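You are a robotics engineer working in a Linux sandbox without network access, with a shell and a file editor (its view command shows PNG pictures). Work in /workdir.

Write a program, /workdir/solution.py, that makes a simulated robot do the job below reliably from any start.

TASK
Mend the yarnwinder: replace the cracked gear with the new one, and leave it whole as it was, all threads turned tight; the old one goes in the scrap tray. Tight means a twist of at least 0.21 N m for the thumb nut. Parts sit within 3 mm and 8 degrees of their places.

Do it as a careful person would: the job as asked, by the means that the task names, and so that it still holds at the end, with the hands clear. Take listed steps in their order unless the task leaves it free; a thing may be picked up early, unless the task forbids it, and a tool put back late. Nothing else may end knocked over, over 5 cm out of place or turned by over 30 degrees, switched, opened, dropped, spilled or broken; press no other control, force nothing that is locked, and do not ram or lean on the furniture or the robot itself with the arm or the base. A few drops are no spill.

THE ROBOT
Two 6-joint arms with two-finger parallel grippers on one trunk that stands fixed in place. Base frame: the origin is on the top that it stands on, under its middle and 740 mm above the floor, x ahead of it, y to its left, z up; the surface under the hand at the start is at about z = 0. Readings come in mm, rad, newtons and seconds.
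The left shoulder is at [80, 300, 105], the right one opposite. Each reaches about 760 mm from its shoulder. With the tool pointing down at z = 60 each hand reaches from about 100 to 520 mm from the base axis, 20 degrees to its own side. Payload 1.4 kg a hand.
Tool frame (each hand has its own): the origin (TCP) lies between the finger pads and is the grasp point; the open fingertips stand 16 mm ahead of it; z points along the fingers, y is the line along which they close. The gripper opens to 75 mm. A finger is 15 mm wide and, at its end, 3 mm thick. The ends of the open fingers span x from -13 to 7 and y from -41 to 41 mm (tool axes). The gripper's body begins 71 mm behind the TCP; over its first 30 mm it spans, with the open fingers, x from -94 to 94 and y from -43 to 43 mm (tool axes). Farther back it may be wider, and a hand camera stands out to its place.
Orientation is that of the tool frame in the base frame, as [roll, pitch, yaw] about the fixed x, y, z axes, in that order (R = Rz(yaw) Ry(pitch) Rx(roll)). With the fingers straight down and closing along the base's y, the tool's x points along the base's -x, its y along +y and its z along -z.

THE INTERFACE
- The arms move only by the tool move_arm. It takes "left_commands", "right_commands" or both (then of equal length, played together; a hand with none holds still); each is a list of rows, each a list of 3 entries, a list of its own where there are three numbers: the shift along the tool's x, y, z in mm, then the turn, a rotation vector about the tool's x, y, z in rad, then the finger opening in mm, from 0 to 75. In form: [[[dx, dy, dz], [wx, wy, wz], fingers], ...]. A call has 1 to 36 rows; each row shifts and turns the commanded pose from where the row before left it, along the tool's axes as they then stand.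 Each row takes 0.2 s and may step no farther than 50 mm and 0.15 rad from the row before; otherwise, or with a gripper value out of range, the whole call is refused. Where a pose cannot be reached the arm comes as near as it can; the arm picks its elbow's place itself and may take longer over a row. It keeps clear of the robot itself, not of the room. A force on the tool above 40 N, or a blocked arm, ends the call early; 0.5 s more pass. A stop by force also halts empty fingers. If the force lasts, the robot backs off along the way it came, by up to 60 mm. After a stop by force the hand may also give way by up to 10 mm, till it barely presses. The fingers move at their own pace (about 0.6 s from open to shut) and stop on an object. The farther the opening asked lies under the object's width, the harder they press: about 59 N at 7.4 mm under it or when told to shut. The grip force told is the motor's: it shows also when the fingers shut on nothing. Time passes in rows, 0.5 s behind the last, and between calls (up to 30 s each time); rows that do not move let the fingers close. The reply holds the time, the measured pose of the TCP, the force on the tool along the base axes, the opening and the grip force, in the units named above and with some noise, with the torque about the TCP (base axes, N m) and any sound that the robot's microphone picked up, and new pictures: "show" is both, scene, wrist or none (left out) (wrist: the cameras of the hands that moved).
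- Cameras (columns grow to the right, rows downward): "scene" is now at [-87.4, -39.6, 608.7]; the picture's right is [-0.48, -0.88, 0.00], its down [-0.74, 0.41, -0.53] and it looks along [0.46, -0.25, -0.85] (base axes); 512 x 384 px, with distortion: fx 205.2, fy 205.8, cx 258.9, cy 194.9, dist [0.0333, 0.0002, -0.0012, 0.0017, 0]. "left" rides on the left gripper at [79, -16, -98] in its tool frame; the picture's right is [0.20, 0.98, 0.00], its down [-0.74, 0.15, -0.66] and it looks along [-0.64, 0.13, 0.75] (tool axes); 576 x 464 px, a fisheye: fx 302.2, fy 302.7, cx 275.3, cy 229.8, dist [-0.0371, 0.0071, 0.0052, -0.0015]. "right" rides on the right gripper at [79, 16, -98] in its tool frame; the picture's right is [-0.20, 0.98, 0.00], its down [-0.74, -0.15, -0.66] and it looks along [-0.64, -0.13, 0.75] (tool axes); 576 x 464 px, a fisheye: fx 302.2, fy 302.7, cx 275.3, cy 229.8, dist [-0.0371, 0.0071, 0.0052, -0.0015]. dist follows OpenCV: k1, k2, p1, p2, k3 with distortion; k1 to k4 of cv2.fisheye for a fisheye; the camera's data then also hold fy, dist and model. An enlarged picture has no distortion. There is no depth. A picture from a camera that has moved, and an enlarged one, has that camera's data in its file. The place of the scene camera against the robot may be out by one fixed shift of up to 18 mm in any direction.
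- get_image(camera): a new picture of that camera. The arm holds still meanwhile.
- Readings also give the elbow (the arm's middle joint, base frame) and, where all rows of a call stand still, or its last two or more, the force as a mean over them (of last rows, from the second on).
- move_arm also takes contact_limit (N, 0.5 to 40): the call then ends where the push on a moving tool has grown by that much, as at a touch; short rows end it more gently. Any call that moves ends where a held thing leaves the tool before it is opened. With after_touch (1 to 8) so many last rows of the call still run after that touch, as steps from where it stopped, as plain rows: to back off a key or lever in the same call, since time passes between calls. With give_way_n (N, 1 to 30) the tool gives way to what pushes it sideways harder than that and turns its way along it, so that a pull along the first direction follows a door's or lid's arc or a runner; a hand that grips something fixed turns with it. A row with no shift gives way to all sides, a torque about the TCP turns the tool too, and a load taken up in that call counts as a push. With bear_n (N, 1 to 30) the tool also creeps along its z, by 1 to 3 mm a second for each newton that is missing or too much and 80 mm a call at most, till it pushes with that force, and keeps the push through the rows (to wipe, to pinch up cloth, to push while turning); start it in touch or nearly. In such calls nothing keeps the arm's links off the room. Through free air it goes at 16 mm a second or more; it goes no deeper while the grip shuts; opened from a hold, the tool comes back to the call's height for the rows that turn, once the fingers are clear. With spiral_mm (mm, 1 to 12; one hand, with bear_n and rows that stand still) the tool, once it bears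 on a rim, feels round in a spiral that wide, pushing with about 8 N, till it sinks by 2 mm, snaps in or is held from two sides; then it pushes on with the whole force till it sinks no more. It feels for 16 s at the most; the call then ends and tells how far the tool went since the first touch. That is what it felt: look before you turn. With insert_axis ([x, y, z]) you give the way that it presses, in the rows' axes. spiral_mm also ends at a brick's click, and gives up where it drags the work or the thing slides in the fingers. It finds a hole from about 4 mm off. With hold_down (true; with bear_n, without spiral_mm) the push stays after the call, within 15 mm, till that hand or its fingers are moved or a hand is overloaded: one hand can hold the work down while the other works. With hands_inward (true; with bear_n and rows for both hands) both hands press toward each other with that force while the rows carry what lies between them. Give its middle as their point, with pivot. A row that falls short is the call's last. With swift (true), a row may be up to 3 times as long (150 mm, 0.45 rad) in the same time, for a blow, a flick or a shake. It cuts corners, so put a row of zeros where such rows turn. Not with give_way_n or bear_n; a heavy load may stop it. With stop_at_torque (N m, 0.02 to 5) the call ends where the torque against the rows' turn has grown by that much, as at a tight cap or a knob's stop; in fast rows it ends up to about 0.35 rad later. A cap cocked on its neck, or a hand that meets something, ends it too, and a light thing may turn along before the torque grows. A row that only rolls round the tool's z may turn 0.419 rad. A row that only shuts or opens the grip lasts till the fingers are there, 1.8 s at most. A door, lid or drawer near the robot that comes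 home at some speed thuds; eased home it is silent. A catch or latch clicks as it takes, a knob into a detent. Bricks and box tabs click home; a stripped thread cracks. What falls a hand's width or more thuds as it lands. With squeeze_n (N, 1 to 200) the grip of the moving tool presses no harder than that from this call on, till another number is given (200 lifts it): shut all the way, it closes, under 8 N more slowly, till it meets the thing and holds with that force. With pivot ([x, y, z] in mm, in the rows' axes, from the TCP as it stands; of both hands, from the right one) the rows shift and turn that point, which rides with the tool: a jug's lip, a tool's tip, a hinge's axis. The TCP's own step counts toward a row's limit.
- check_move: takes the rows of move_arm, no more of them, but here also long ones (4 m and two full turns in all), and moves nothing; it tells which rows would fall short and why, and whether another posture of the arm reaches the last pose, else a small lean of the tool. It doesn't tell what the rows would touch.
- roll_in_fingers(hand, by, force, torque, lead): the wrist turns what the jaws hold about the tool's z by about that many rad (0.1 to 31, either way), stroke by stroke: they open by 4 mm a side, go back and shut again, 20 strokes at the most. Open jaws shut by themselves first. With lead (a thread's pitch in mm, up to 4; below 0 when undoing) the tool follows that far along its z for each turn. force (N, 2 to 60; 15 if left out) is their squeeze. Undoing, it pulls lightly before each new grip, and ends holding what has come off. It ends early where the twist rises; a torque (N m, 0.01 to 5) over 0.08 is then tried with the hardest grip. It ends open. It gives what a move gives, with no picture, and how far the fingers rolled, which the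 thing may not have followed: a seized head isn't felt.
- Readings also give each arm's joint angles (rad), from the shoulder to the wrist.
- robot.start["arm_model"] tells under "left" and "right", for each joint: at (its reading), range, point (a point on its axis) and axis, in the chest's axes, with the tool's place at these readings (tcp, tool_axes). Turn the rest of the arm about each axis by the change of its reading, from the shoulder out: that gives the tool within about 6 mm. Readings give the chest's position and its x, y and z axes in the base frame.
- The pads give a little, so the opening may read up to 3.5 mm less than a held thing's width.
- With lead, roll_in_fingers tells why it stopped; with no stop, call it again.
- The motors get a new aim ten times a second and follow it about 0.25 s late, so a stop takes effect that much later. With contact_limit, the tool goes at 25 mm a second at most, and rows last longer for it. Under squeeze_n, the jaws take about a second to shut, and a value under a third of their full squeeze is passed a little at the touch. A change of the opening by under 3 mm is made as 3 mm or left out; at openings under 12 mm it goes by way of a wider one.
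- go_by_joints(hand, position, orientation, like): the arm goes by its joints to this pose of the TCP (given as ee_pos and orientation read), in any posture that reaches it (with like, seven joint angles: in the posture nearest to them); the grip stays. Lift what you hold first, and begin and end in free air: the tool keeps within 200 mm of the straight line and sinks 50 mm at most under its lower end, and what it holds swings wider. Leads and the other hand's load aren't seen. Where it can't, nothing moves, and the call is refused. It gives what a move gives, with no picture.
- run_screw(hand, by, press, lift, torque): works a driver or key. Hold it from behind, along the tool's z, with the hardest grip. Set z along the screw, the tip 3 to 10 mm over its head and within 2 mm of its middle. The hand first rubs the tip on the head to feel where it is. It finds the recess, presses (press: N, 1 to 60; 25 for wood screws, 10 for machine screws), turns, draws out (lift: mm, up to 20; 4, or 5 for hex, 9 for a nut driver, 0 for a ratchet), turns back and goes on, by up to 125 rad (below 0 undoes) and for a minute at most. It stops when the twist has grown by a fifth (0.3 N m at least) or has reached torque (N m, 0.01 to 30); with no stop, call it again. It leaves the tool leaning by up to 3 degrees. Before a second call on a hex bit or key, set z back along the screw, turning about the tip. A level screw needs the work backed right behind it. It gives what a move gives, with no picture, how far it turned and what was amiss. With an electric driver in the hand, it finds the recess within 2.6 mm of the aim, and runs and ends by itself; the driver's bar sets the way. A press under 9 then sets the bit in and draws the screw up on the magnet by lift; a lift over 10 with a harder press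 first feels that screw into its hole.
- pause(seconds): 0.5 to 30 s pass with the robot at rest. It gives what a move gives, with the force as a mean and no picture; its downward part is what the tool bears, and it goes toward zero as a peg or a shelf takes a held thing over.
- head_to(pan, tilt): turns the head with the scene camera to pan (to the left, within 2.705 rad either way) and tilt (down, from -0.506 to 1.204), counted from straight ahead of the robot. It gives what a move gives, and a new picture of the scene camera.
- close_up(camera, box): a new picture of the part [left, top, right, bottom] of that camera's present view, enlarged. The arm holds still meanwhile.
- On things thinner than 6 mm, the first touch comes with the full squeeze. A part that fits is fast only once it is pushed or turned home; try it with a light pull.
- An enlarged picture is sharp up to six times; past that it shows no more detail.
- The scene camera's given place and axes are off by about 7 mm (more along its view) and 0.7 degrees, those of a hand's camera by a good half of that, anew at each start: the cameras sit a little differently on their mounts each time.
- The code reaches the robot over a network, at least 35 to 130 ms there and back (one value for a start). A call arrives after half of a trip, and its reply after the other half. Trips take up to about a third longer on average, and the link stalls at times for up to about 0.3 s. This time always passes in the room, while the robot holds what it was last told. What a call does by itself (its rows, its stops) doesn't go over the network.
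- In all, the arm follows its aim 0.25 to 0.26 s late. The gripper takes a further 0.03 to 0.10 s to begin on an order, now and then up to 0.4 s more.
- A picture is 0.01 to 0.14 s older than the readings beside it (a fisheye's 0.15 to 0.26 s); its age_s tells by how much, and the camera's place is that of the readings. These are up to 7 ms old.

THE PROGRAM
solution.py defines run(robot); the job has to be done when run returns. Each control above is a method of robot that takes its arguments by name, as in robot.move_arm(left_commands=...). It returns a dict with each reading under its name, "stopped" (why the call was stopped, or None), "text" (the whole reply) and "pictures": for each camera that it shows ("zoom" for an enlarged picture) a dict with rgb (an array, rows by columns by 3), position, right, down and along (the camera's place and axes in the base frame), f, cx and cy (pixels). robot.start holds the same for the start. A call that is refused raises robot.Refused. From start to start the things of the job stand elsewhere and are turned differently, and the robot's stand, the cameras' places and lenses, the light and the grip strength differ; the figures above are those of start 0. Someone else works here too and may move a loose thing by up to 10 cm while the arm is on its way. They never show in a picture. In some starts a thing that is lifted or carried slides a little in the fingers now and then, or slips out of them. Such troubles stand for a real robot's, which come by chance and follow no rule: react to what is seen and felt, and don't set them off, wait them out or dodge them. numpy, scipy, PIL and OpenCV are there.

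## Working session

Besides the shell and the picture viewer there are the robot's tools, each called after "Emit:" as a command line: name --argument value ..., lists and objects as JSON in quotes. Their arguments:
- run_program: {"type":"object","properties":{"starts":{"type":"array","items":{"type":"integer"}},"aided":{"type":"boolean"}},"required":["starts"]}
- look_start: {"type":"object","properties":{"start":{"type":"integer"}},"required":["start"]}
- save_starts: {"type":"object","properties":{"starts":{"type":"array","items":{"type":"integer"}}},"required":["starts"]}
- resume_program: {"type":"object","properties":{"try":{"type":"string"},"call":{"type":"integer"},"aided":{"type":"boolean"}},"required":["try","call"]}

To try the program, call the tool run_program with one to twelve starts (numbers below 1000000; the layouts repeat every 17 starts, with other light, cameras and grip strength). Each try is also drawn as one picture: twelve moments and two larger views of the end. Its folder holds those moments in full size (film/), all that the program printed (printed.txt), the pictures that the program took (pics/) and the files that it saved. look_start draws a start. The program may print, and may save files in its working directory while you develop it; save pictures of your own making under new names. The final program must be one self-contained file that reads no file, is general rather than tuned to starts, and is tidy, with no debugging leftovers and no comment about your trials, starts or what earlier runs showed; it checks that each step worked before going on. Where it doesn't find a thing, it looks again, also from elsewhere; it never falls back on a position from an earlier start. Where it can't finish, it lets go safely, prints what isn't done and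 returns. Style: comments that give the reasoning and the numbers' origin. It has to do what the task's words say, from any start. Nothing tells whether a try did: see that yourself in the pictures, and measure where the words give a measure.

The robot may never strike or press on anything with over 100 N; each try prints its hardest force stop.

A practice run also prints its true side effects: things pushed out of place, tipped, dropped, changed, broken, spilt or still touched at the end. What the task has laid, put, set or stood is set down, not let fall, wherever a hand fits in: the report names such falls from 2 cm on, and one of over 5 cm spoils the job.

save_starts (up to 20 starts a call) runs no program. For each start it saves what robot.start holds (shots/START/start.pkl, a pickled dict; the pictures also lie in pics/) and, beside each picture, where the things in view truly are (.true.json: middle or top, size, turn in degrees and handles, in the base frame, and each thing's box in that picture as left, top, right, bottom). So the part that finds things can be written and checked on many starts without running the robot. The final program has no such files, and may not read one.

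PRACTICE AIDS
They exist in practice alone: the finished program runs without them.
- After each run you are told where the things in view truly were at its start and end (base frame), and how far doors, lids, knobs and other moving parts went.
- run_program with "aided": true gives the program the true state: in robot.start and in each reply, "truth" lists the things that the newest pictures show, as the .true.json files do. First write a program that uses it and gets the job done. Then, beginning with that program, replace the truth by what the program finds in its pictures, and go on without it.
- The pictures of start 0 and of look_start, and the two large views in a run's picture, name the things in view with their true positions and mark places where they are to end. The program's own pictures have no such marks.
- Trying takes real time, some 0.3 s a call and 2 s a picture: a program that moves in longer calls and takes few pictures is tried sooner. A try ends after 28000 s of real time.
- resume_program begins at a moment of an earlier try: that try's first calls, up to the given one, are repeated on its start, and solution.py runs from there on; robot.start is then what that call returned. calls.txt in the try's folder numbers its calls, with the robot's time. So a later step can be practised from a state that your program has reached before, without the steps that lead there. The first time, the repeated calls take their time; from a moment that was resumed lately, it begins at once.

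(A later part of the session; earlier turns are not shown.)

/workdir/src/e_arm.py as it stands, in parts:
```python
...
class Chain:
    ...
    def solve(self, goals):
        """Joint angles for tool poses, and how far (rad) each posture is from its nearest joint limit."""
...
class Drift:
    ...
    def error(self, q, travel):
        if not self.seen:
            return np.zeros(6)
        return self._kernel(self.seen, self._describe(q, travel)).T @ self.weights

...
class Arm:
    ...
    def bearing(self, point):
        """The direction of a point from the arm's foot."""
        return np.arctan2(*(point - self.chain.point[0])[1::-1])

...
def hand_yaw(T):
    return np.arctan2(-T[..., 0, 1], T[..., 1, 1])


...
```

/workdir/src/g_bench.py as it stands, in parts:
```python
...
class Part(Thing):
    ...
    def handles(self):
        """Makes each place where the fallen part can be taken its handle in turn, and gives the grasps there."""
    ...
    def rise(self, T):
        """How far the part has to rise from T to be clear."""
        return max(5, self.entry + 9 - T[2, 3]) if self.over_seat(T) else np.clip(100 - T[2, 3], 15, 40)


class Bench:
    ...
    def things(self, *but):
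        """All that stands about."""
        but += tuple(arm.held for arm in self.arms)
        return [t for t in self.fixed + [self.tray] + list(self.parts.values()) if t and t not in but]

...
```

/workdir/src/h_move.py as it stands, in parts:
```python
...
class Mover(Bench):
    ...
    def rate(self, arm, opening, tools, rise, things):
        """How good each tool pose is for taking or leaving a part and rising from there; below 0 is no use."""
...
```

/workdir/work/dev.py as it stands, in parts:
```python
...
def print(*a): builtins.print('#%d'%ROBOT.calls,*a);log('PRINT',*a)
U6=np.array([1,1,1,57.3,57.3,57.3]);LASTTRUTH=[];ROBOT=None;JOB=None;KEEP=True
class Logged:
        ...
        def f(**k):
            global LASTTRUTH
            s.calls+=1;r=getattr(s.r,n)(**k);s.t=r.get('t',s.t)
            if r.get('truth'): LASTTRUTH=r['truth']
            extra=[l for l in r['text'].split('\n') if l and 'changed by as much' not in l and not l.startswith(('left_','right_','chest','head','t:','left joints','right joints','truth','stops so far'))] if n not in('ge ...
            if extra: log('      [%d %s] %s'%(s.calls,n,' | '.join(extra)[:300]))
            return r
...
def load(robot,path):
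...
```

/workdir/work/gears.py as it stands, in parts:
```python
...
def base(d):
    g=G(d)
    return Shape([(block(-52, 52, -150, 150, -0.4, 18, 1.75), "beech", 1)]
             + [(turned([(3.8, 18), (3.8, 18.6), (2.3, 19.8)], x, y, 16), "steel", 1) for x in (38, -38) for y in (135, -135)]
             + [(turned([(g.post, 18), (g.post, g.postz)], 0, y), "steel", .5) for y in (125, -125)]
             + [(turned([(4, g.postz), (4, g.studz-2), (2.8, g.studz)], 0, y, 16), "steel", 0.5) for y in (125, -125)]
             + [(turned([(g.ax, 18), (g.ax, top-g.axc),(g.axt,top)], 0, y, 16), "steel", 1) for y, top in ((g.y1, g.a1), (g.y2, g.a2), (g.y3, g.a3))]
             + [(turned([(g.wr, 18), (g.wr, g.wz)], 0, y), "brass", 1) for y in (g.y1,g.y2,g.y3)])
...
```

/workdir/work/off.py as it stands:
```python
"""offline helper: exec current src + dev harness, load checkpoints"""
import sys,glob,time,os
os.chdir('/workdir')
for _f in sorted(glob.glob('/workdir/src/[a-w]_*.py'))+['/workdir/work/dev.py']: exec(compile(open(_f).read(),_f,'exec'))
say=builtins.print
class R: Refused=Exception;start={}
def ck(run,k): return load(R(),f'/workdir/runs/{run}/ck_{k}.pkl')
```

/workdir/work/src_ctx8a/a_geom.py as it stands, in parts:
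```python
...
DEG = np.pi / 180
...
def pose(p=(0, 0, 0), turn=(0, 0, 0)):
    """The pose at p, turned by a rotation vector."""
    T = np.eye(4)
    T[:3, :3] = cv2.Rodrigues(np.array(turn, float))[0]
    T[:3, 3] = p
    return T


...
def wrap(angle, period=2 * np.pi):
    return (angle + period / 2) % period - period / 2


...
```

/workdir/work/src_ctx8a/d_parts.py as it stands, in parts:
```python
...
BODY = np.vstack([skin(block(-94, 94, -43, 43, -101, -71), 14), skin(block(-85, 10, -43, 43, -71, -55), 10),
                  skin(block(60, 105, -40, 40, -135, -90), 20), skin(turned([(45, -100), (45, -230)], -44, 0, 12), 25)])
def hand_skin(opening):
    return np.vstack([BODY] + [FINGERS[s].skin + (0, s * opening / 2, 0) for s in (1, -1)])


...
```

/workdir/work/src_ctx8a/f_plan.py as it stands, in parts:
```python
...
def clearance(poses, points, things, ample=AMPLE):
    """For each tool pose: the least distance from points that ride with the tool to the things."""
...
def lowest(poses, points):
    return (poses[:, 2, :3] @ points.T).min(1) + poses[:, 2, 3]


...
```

View /workdir/work/a.png

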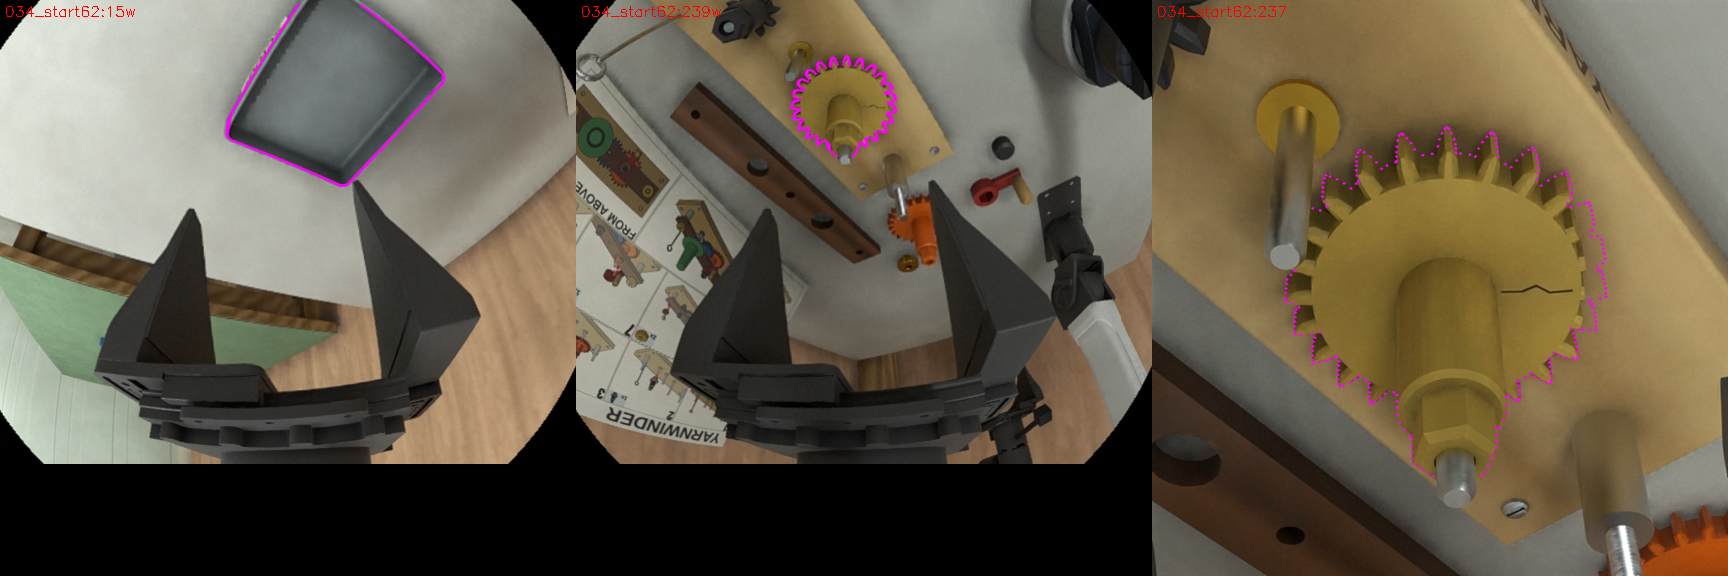

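```bash
cd /workdir; sed -n '/===== 15 /,/#1000/p' runs/034_start61/log.txt | grep -v -E "fit[0-9]+ BASE|travel|checkpoint" | sed -E 's/r-c \[[^]]*\]//; s/ +/ /g; s/\[ /[/g' | cut -c1-135 | head -90
```

```text
===== 15 put_on axle cap
 fit311 CAP q0.00 len0 [0. 0. 0. 0. 0. 0.]
 #831 axle cap NOT at [236.2 81.4 0. ] est-true [133.6 -16.4 -0.7] yaw -60.0/-71 tilt 0.0/0
 fit313 CAP q0.00 len0 [0. 0. 0. 0. 0. 0.]
 #832 axle cap NOT at [236.2 81.4 0. ] est-true [133.6 -16.4 -0.7] yaw -60.0/-71 tilt 0.0/0
PRINT Setback: the axle cap is not where it was.
 TROUBLE #832 t1482 r [231.4 79.8 59.5] yaw -18 lean 9 F [1. 1. 2.] Mz 0.05 w 74.7
 LOST axle cap at [236. 81. 0.]
 fit315 CAP q0.27 len31 [15.3 -8.1 3.9 -2.4 -0. -1.6]
 fit316 CAP q0.29 len32 [15.7 -6.6 3.5 -3.8 -0.3 -1.2]
 fit318 CAP q0.19 len19 [8.9 -3.6 2. -8.2 -0. 5.7]
 fit319 CAP q0.37 len38 [5. 1.8 0.8 -18.1 0. 2. ]
 fit320 CAP q0.18 len14 [-10.8 2.1 2.1 -1. 0.1 0.2]
 fit321 CAP q0.14 len17 [-8.5 -3.6 2.2 -2.5 0. 0.7]
 fit322 CAP q0.14 len13 [-12.9 2. 1.7 0.1 2.2 1.9]
 fit323 CAP q0.16 len17 [-11.6 -3.9 1.6 1.3 0.7 1.7]
 fit324 CAP q0.17 len18 [-2.5 8.7 1.4 0.7 0.3 -0.4]
 fit325 CAP q0.17 len18 [-1.2 8.9 0.9 0.9 0.4 -0.7]
 fit327 CAP q0.18 len20 [-9.4 -11.7 3.2 2.3 0.1 1.3]
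 fit328 CAP q0.19 len22 [-8.9 -15.8 2.5 3.6 1.4 -1.2]
 fit329 CAP q0.53 len17 [6.2 -18.3 0. -0.1 -0.1 0.6]
 fit330 CAP q0.49 len14 [21.4 9.6 0.2 -0. -0. -0.5]
 fit331 CAP q0.22 len24 [-7.3 -7.6 0. -0. 0.1 -3.4]
 #857 spot axle cap by scene: False [236.2 81.4 0. ] est-true [133.6 -16.4 -0.7] yaw -60.0/-71 tilt 0.0/0
 fit332 CAP q0.00 len0 [0. 0. 0. 0. 0. 0.]
 fit333 CAP q0.00 len0 [0. 0. 0. 0. 0. 0.]
 fit334 CAP q0.75 len32 [8.7 -5. -0.7 4.5 -10.4 3.3]
 fit335 CAP q0.74 len32 [10.1 -5.8 -0.9 4.9 -10.1 4.7]
 fit336 CAP q0.00 len0 [0. 0. 0. 0. 0. 0.]
 fit337 CAP q0.00 len0 [0. 0. 0. 0. 0. 0.]
 fit338 CAP q0.68 len26 [8.4 -16.6 -1.8 -6.1 -0.9 5.4]
 fit339 CAP q0.66 len25 [8.7 -17.3 -1.8 -4.7 -0.9 5.2]
 #865 spot axle cap by scene: False [236.2 81.4 0. ] est-true [133.6 -16.4 -0.7] yaw -60.0/-71 tilt 0.0/0
 fit341 CAP q0.30 len20 [19.5 1.5 1.9 0. -0.3 -0.8]
 fit342 CAP q0.98 len120 [3.2 -9.8 1.2 0.5 -0. -2.4]
 #868 spot axle cap by left: True [103.2 97.3 0. ] est-true [0.7 0.7 -0.7] yaw -62.4/-71 tilt 0.0/0
 FOUND axle cap [103.2 97.3 0. ] est-true [0.7 0.7 -0.7] yaw -62.4/-71 tilt 0.0/0
 fit344 CAP q1.00 len63 [0.4 -0.9 -0.5 -0. 0. 0. ]
 #871 axle cap at [102.6 96.4 -0.5] est-true [0.1 -0.2 -1.2] yaw -62.4/-71 tilt 0.0/0
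 fit345 CAP q0.96 len116 [-0.1 -0.3 -0.3 -0.2 0. 0.2]
 #874 axle cap at [102.3 96.4 -0.7] est-true [-0.1 -0.2 -1.4] yaw -62.2/-71 tilt 0.2/0
 fit346 CAP q0.90 len113 [-0.6 0.2 2.3 -0.2 -0. -0.3]
 #874 axle cap at [102.1 96.9 11.9] est-true [-0.3 0.3 -3.4] yaw -101.1/-71 tilt 179.8/0
 fit348 CAP q1.00 len121 [0.1 -0.4 -0. 0. 0. 0. ]
 #876 axle cap at [102. 96.1 -0.8] est-true [-0.4 -0.5 -1.5] yaw -62.2/-71 tilt 0.2/0
 reach_for #877 t1520 l [101.9 97.3 18.7] yaw -72 lean 10 F [-0. 0. 2.] Mz -0.03 w 38.0
 close_on #878 t1522 l [102.7 97.7 18.4] yaw -72 lean 10 F [-0. -1. 1.] Mz -0.05 w 20.9
 fit350 CAP q1.00 len69 [-0.2 0.1 -0.1 -0. -0. -0. ]
 #881 axle cap at [103.4 93.7 39.3] est-true [-0.1 -0.8 -0.4] yaw -62.4/-71 tilt 0.7/1
 lift #881 t1525 l [102.8 95.3 58.3] yaw -72 lean 11 F [0. -0. -3.] Mz -0.03 w 20.9
 [882 move_arm] stopped in row 7 (left hand): the held thing left the tool; the commanded pose is now the measured one
PRINT Setback: the axle cap slipped out of the fingers.
 TROUBLE #882 t1528 l [182.3 33.2 117.1] yaw -41 lean 11 F [-2. 2. -2.] Mz -0.06 w 0.0
 LOST axle cap at [184. 32. 98.]
 fit352 CAP q0.95 len118 [-1.2 1.1 0.7 -0.4 -0.6 4. ]
 fit353 CAP q0.97 len121 [-1.6 0.1 0.1 0.3 -0.8 1.6]
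 fit354 CAP q0.81 len96 [-0.3 3.8 0.3 -13. -1.2 18.4]
 fit355 CAP q0.69 len81 [-0.6 5.2 1. -12. -0.5 9.3]
 fit356 CAP q0.89 len106 [1.5 0.9 -0.6 -21.4 1.1 2.7]
 fit357 CAP q0.90 len113 [1.3 2.8 -1.1 -28.6 0.6 3. ]
 fit358 CAP q0.97 len122 [-5.5 -1.1 0.4 -15.9 -3.8 4.7]
 #893 spot axle cap by left: True [152.5 78.8 3.7] est-true [0.3 0.4 3. ] yaw 93.5/-103 tilt 5.0/180
 fit360 CAP q0.96 len121 [0.3 0.8 0.5 -4.2 4.5 -1.1]
 #896 axle cap at [151.6 79. 4.3] est-true [-1. 1.1 3.6] yaw 92.4/-103 tilt 1.5/180
 fit362 CAP q0.98 len123 [-0.5 -0.5 -0.7 0.8 -0.5 0.1]
 #899 axle cap at [152.2 78.5 3.5] est-true [-0.4 0.6 2.8] yaw 92.6/-103 tilt 1.0/180
 FOUND axle cap [152.2 78.5 0. ] est-true [-0.4 0.5 -0.7] yaw 92.6/-103 tilt 0.0/180
 fit364 CAP q1.00 len63 [-1.6 -1.2 0.5 -0. 0. 0. ]
 #902 axle cap at [153.5 77. 0.5] est-true [0.9 -1.1 -0.2] yaw 92.6/-103 tilt 0.0/180
 fit365 CAP q0.95 len113 [0.5 -0.2 0.3 -0.2 0.1 0.1]
 #905 axle cap at [153.7 77.6 0.8] est-true [1. -0.5 0.1] yaw 92.6/-103 tilt 0.3/180
 fit366 CAP q0.94 len119 [0.9 -0.2 1.9 -0.3 -0. -0.1]
 #905 axle cap at [153.3 77.9 13.3] est-true [0.7 -0.2 -2. ] yaw 60.8/-103 tilt 179.7/180
 fit368 CAP q0.95 len114 [-0.7 -0.1 0.2 0. 0. 0. ]
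 #907 axle cap at [153.8 76.9 1.1] est-true [1.1 -1.2 0.4] yaw 92.6/-103 tilt 0.3/180
 reach_for #908 t1552 l [152.4 79. 20.6] yaw -47 lean 10 F [-0. 1. 2.] Mz -0.02 w 38.0
 close_on #909 t1554 l [152.6 78.8 20.2] yaw -47 lean 11 F [1. -0. 3.] Mz -0.06 w 20.7
 fit370 CAP q1.00 len70 [0.2 0.3 -0. -0. 0.3 0. ]
 #912 axle cap at [154.5 75.6 41.7] est-true [0.8 -0.4 1. ] yaw 92.9/-103 tilt 0.3/180
 lift #912 t1556 l [152.7 76.9 60.8] yaw -47 lean 11 F [0. 1. -2.] Mz -0.03 w 20.7
 fit372 CAP q0.99 len68 [0. 0.1 -0.1 0. 0.5 -0. ]
 #915 axle cap at [224.2 -67.2 107.2] est-true [3.2 -0.9 0.5] yaw 120.3/-75 tilt 1.1/178
 fit374 CAP q0.99 len68 [0.1 -0. -0.1 0. 0.2 -0.1]
 #921 axle cap at [220.6 -67.4 99.9] est-true [2.6 -0.2 0.2] yaw 120.4/-76 tilt 0.4/179
 aim #925 t1570 l [218.7 -67.3 115.9] yaw -20 lean 11 F [2. -6. 2.] Mz -0.05 w 20.7
 touch #926 t1571 l [218.9 -66.5 114.2] yaw -19 lean 12 F [-3. 7. -2.] Mz -0.06 w 20.7
 above seat 10.2 est-true [3.9 -0.6 0.5] yaw 120.4/-76 tilt 0.5/178
 bear #927 t1576 l [220.4 -68.1 112.9] yaw -20 lean 12 F [-0. 2. 4.] Mz -0.08 w 20.7
 above seat 8.9 est-true [3.4 -0.2 -0.8] yaw 120.3/-76 tilt 0.8/178
 touch #928 t1577 l [220.4 -69. 114. ] yaw -19 lean 12 F [-3. 7. -2.] Mz 0.0 w 20.7
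```

```bash
cd /workdir; sed -n '/#19[0-9] /,/#215/p' runs/034_start65/log.txt | grep -v -E "fit[0-9]+ BASE|checkpoint" | sed -E 's/r-c \[[^]]*\]//; s/ +/ /g; s/\[ /[/g' | cut -c1-135 | head -36; cd work;  N=$(grep -E "fit[0-9]+ NUT" ../runs/034_start65/log.txt | tail -1 | sed -E 's/ *fit([0-9]+).*/\1/'); ls ../runs/034_start65/pics | tail -3
```

```text
 #193 right nut at [286.7 -253.4 95.3] est-true [0.1 0.7 -1.2] yaw -4.0/130 tilt 1.0/2
 lift #193 t382 r [288.7 -257.5 114.9] yaw 116 lean 12 F [-1. 0. -3.] Mz -0.03 w 28.2
 [194 move_arm] stopped in row 14 (right hand): the held thing left the tool; the commanded pose is now the measured one
PRINT Setback: the right nut slipped out of the fingers.
 TROUBLE #194 t386 r [253.1 -339. 122.4] yaw 37 lean 12 F [3. 1. 2.] Mz 0.05 w 22.4
 LOST right nut at [257. -336. 103.]
 travel #197 t393 r [236.3 -329.5 122.4] yaw -10 lean 0 F [1. 0. -0.] Mz 0.03 w 74.4
 fit81 NUT q0.69 len112 [0. -1.5 -1. -10. -4.7 -4. ]
 fit82 NUT q0.73 len126 [0.6 -4.6 -0.5 -11.2 -2.4 -2.3]
 fit83 NUT q0.81 len115 [0.7 2.7 -1.2 1.7 1. 7. ]
 fit84 NUT q0.90 len129 [0. 3.3 0.1 3. 1.8 6.8]
 fit85 NUT q0.61 len101 [1.3 -1.1 -1.3 5.6 4.4 5.7]
 fit86 NUT q0.68 len113 [3.8 -2.4 -1.1 0.4 9.1 2.8]
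 fit87 NUT q0.57 len85 [3.9 -4.2 -1. 32.3 5.4 8.9]
 fit88 NUT q0.58 len95 [4.1 -7.5 -0.8 34. 15. 15.2]
 #206 spot right nut by right: True [223.5 -303.5 15. ] est-true [-62.6 -49.6 -96.4] yaw -80.3/130 tilt 176.5/2
 travel #207 t401 r [196.2 -465.4 155.6] yaw -50 lean 10 F [-1. 2. -3.] Mz 0.01 w 74.4
 travel #208 t406 l [185.5 -147.1 144.7] yaw -80 lean 30 F [-1. 6. -3.] Mz 0.07 w 75.0
 fit90 NUT q0.83 len115 [0.1 -0.5 0.4 -3.6 1.1 -1.3]
 #210 right nut at [223.8 -303.9 14.6] est-true [-62.8 -49.8 -96.9] yaw 124.9/130 tilt 179.3/2
 travel #211 t412 l [265.7 -148. 143.4] yaw -109 lean 30 F [-4. 7. -3.] Mz 0.05 w 75.0
 fit92 NUT q0.80 len91 [0.2 -0.2 0.4 0.4 0.1 0.9]
 #213 right nut at [223.8 -304.2 14.2] est-true [-62.8 -50.1 -97.3] yaw 54.5/130 tilt 179.6/2
 FOUND right nut [223.8 -304.2 14.2] est-true [-62.8 -50.1 -97.3] yaw 54.5/130 tilt 179.6/2
PRINT Setback: no hand can reach the right nut where it lies.
 TROUBLE #213 t412 l [263.1 -147.5 141.9] yaw -109 lean 29 F [-4. 7. -3.] Mz 0.05 w 75.0
PRINT Setback: no hand can reach the right nut where it lies.
 TROUBLE #214 t414 l [263.2 -147.5 141.9] yaw -109 lean 29 F [-4. 7. -4.] Mz 0.0 w 75.0
PRINT Setback: no hand can reach the right nut where it lies.
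 TROUBLE #215 t416 l [263.2 -147.6 141.9] yaw -109 lean 29 F [-4. 6. -3.] Mz 0.06 w 75.0
244_left.png
245_zoom.json
245_zoom.png
```

```bash
cd /workdir; cat > work/t22.py <<'E'
exec(open('/workdir/work/off.py').read())
job=ck('034_start65','t214');part=job.parts['right nut'];T=part.pose
say(T[:3,3],job.base.pose[:3,3],[(t.name,t.pose[:2,3].round()) for t in job.things(part) if np.linalg.norm((t.pose-T)[:2,3])<150],[len(a.misses) for a in job.arms])
for g in part.handles():
    tools=T@g
    k=tools[:,2,2]<-np.cos(55*DEG);n=len(g);g,tools=g[k],tools[k]
    for arm in job.arms:
        r=job.rate(arm,part.wide,tools,part.rise(T),job.things(part))
        pts=hand_skin(part.wide);room=clearance(tools,pts,job.things(part));lo=lowest(tools,pts);lb=lowest(tools,BODY)
        err=arm.drift.error(arm.chain.solve(tools[0])[0][0],np.inf)
        j=arm.chain.solve(tools)[1];sw=np.abs(wrap(hand_yaw(tools)-arm.bearing(T[:3,3])))/DEG
        good=(room>5)&(lo>-2)&(lb>8)
        say(part.handle,arm.side,n,len(g),'room',(room>5).sum(),'low',(lo>-2).sum(),lo.max(),'clear',good.sum(),'joints',(good&(j>0.04)).sum(),'swing',(good&(j>0.04)&(sw<115)).sum(),'rated',(r>0).sum(),(err*U6).round())
        for i in np.flatnonzero(good&(sw<115))[:400:6]: say('   yaw %d lean %d j %.2f room %.0f'%(hand_yaw(tools[i])/DEG,np.arccos(-tools[i,2,2])/DEG,j[i],room[i]),arm.chain.solve(tools[i])[0][0].round(2))
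E
python3 work/t22.py | head -40; ls runs/034_start61/pics | wc -l; grep -n "" runs/034_start61/calls.txt | sed -n '903,908p' | cut -c1-150
```

```text
[ 223.77 -304.16   14.22] [ 288.36 -128.92    0.  ] [('cone pinion', array([ 288., -174.])), ('yarn cone', array([ 283., -358.]))] [0, 0]
(0, 5, 29.5) right 1296 396 room 30 low 72 0.18540313371770445 clear 4 joints 1 swing 1 rated 0 [17.  7. -2.  0.  2.  2.]
   yaw -105 lean 10 j 0.07 room 9 [-0.49 -0.31  2.59  0.91  1.39  1.36]
(0, 5, 29.5) left 1296 396 room 30 low 72 0.18540313371770445 clear 4 joints 0 swing 0 rated 0 [24.  6. -1.  2. -1. -1.]
   yaw -135 lean 10 j -1.00 room 15 [ 1.41  1.31  0.31  1.55  1.71 -0.98]
1364
903:903 1549.4 s move_arm
904:904 1549.5 s get_image
905:905 1549.6 s close_up
906:906 1549.9 s get_image
907:907 1550.0 s close_up
908:908 1552.0 s move_arm
```

```bash
cd /workdir/runs/034_start61; python3 - <<'E'
import json,glob,re
calls=[l.split() for l in open('calls.txt')]
n=0;out={}
for c in calls:
    if c[-1] in('get_image','close_up','head_to') or 'get_image' in c or 'close_up' in c or 'head_to' in c: n+=1;out[int(c[0])]=n
print([(k,out.get(k)) for k in (874,876,893,896,899,905,907)])
E
ls pics | sed -n '1,12p'; ls fit_03[4-6]*
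```

```text
[(874, 363), (876, 365), (893, 375), (896, 377), (899, 379), (905, 383), (907, 385)]
000_left.json
000_left.png
000_right.json
000_right.png
000_scene.json
000_scene.png
001_scene.json
001_scene.png
002_zoom.json
002_zoom.png
003_scene.json
003_scene.png
fit_0341.pkl
fit_0355.pkl
fit_0363.pkl
```

```bash
cd /workdir/runs/034_start61; python3 - <<'E'
import glob,cv2,numpy as np
# each move with pictures also counts; look for the zooms by time
import json
fs=sorted(glob.glob('pics/*_zoom.json'),key=lambda f:int(f.split('/')[1].split('_')[0]))
print(list(json.load(open(fs[5])).keys()))
zs=[l.split()[0] for l in open('calls.txt') if 'close_up' in l];print(len(zs),len(fs))
ims=[]
for k in ('874','876','896','899','905','907'):
    im=cv2.imread(fs[zs.index(k)].replace('.json','.png'));h,w=im.shape[:2];im=im[h//2-130:h//2+130,w//2-130:w//2+130]
    im=np.clip(im.astype(float)*2.2,0,255).astype(np.uint8);cv2.putText(im,k,(4,16),0,0.5,(0,0,255),1);ims.append(im)
cv2.imwrite('/workdir/work/a.png',np.hstack(ims))
E
```

```text
['position', 'right', 'down', 'along', 'f', 'cx', 'cy', 'age_s']
305 305
```

View /workdir/work/a.png

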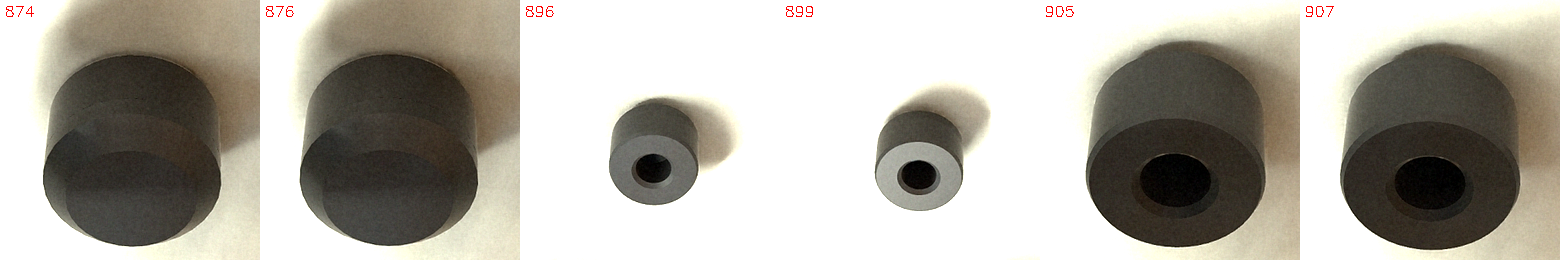

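```bash
cd /workdir; cat > work/zo.py <<'E'
"""zo.py HALF run:call ... : middles of the close-ups taken at those calls -> work/a.png"""
import glob,cv2,numpy as np,sys
h=int(sys.argv[1]);ims=[]
for a in sys.argv[2:]:
    r,k=a.split(':');d='/workdir/runs/'+r
    fs=sorted(glob.glob(d+'/pics/*_zoom.png'),key=lambda f:int(f.split('/')[-1].split('_')[0]))
    zs=[int(l.split()[0]) for l in open(d+'/calls.txt') if 'close_up' in l];zs=zs[len(zs)-len(fs):]
    i=int(np.abs(np.array(zs)-int(k)).argmin());im=cv2.imread(fs[i]);H,W=im.shape[:2];im=cv2.resize(im[H//2-h:H//2+h,W//2-h:W//2+h],(260,260),interpolation=cv2.INTER_AREA)
    cv2.putText(im,'%s:%d'%(r[-2:],zs[i]),(4,16),0,0.5,(0,0,255),1);ims.append(im)
while len(ims)>6 and len(ims)%6: ims.append(ims[0]*0)
cv2.imwrite('/workdir/work/a.png',np.vstack([np.hstack(ims[i:i+6]) for i in range(0,len(ims),6)]))
E
grep -E "left nut at" runs/033_start39/log.txt | cut -c1-110 | sed -E 's/ +/ /g' | head -30 | awk '{print $1,$NF,$(NF-2)}' | tr '\n' ';'; grep -E "left nut at" runs/034_start54/log.txt | sed -E 's/ +/ /g' | cut -c1-50 | head -5;  python3 work/zo.py 170 034_start65:206 034_start65:210 034_start65:213 033_start39:390 033_start39:442 033_start39:479
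```

```text
#358 0.0/0 -90.6/67;#361 0.0/0 -90.4/67;#366 1.1/1 -90.1/67;LOST 15.] [295.;#379 131.1/0 -51.6/99;#382 139.2/0 -63.0/99;#384 139.1/0 -64.4/99;#387 138.7/0 -64.0/99;#387 41.4/0 -59.0/99;#389 138.2/0 -64.6/99;#394 137.9/0 -63.7/99;#408 99.6/40 -176.8/-6;#417 99.7/40 -178.9/-9;LOST 0.] [295.;#433 139.3/0 -106.2/-21;#436 138.5/0 -110.4/-21;#438 140.6/0 -108.9/-21;#441 140.4/0 -106.4/-21;#441 40.1/0 -112.7/-21;#443 140.3/0 -105.3/-21;#450 138.1/1 -104.1/-21;#459 81.3/57 -149.4/-63;LOST 0.] [296.;#479 1.5/0 -177.3/-66;#482 1.3/0 -178.2/-66; #125 left nut at [306.6 -66.7 97.2] est-true [ 0.
 #129 left nut at [259.8 72. 39.9] est-true [-0.6 
 #134 left nut at [259.7 72.6 -0.5] est-true [-0.7
 #421 left nut at [260.2 71.9 -1.7] est-true [-0.2
 #424 left nut at [261.3 71.1 -1.9] est-true [ 0.9
```

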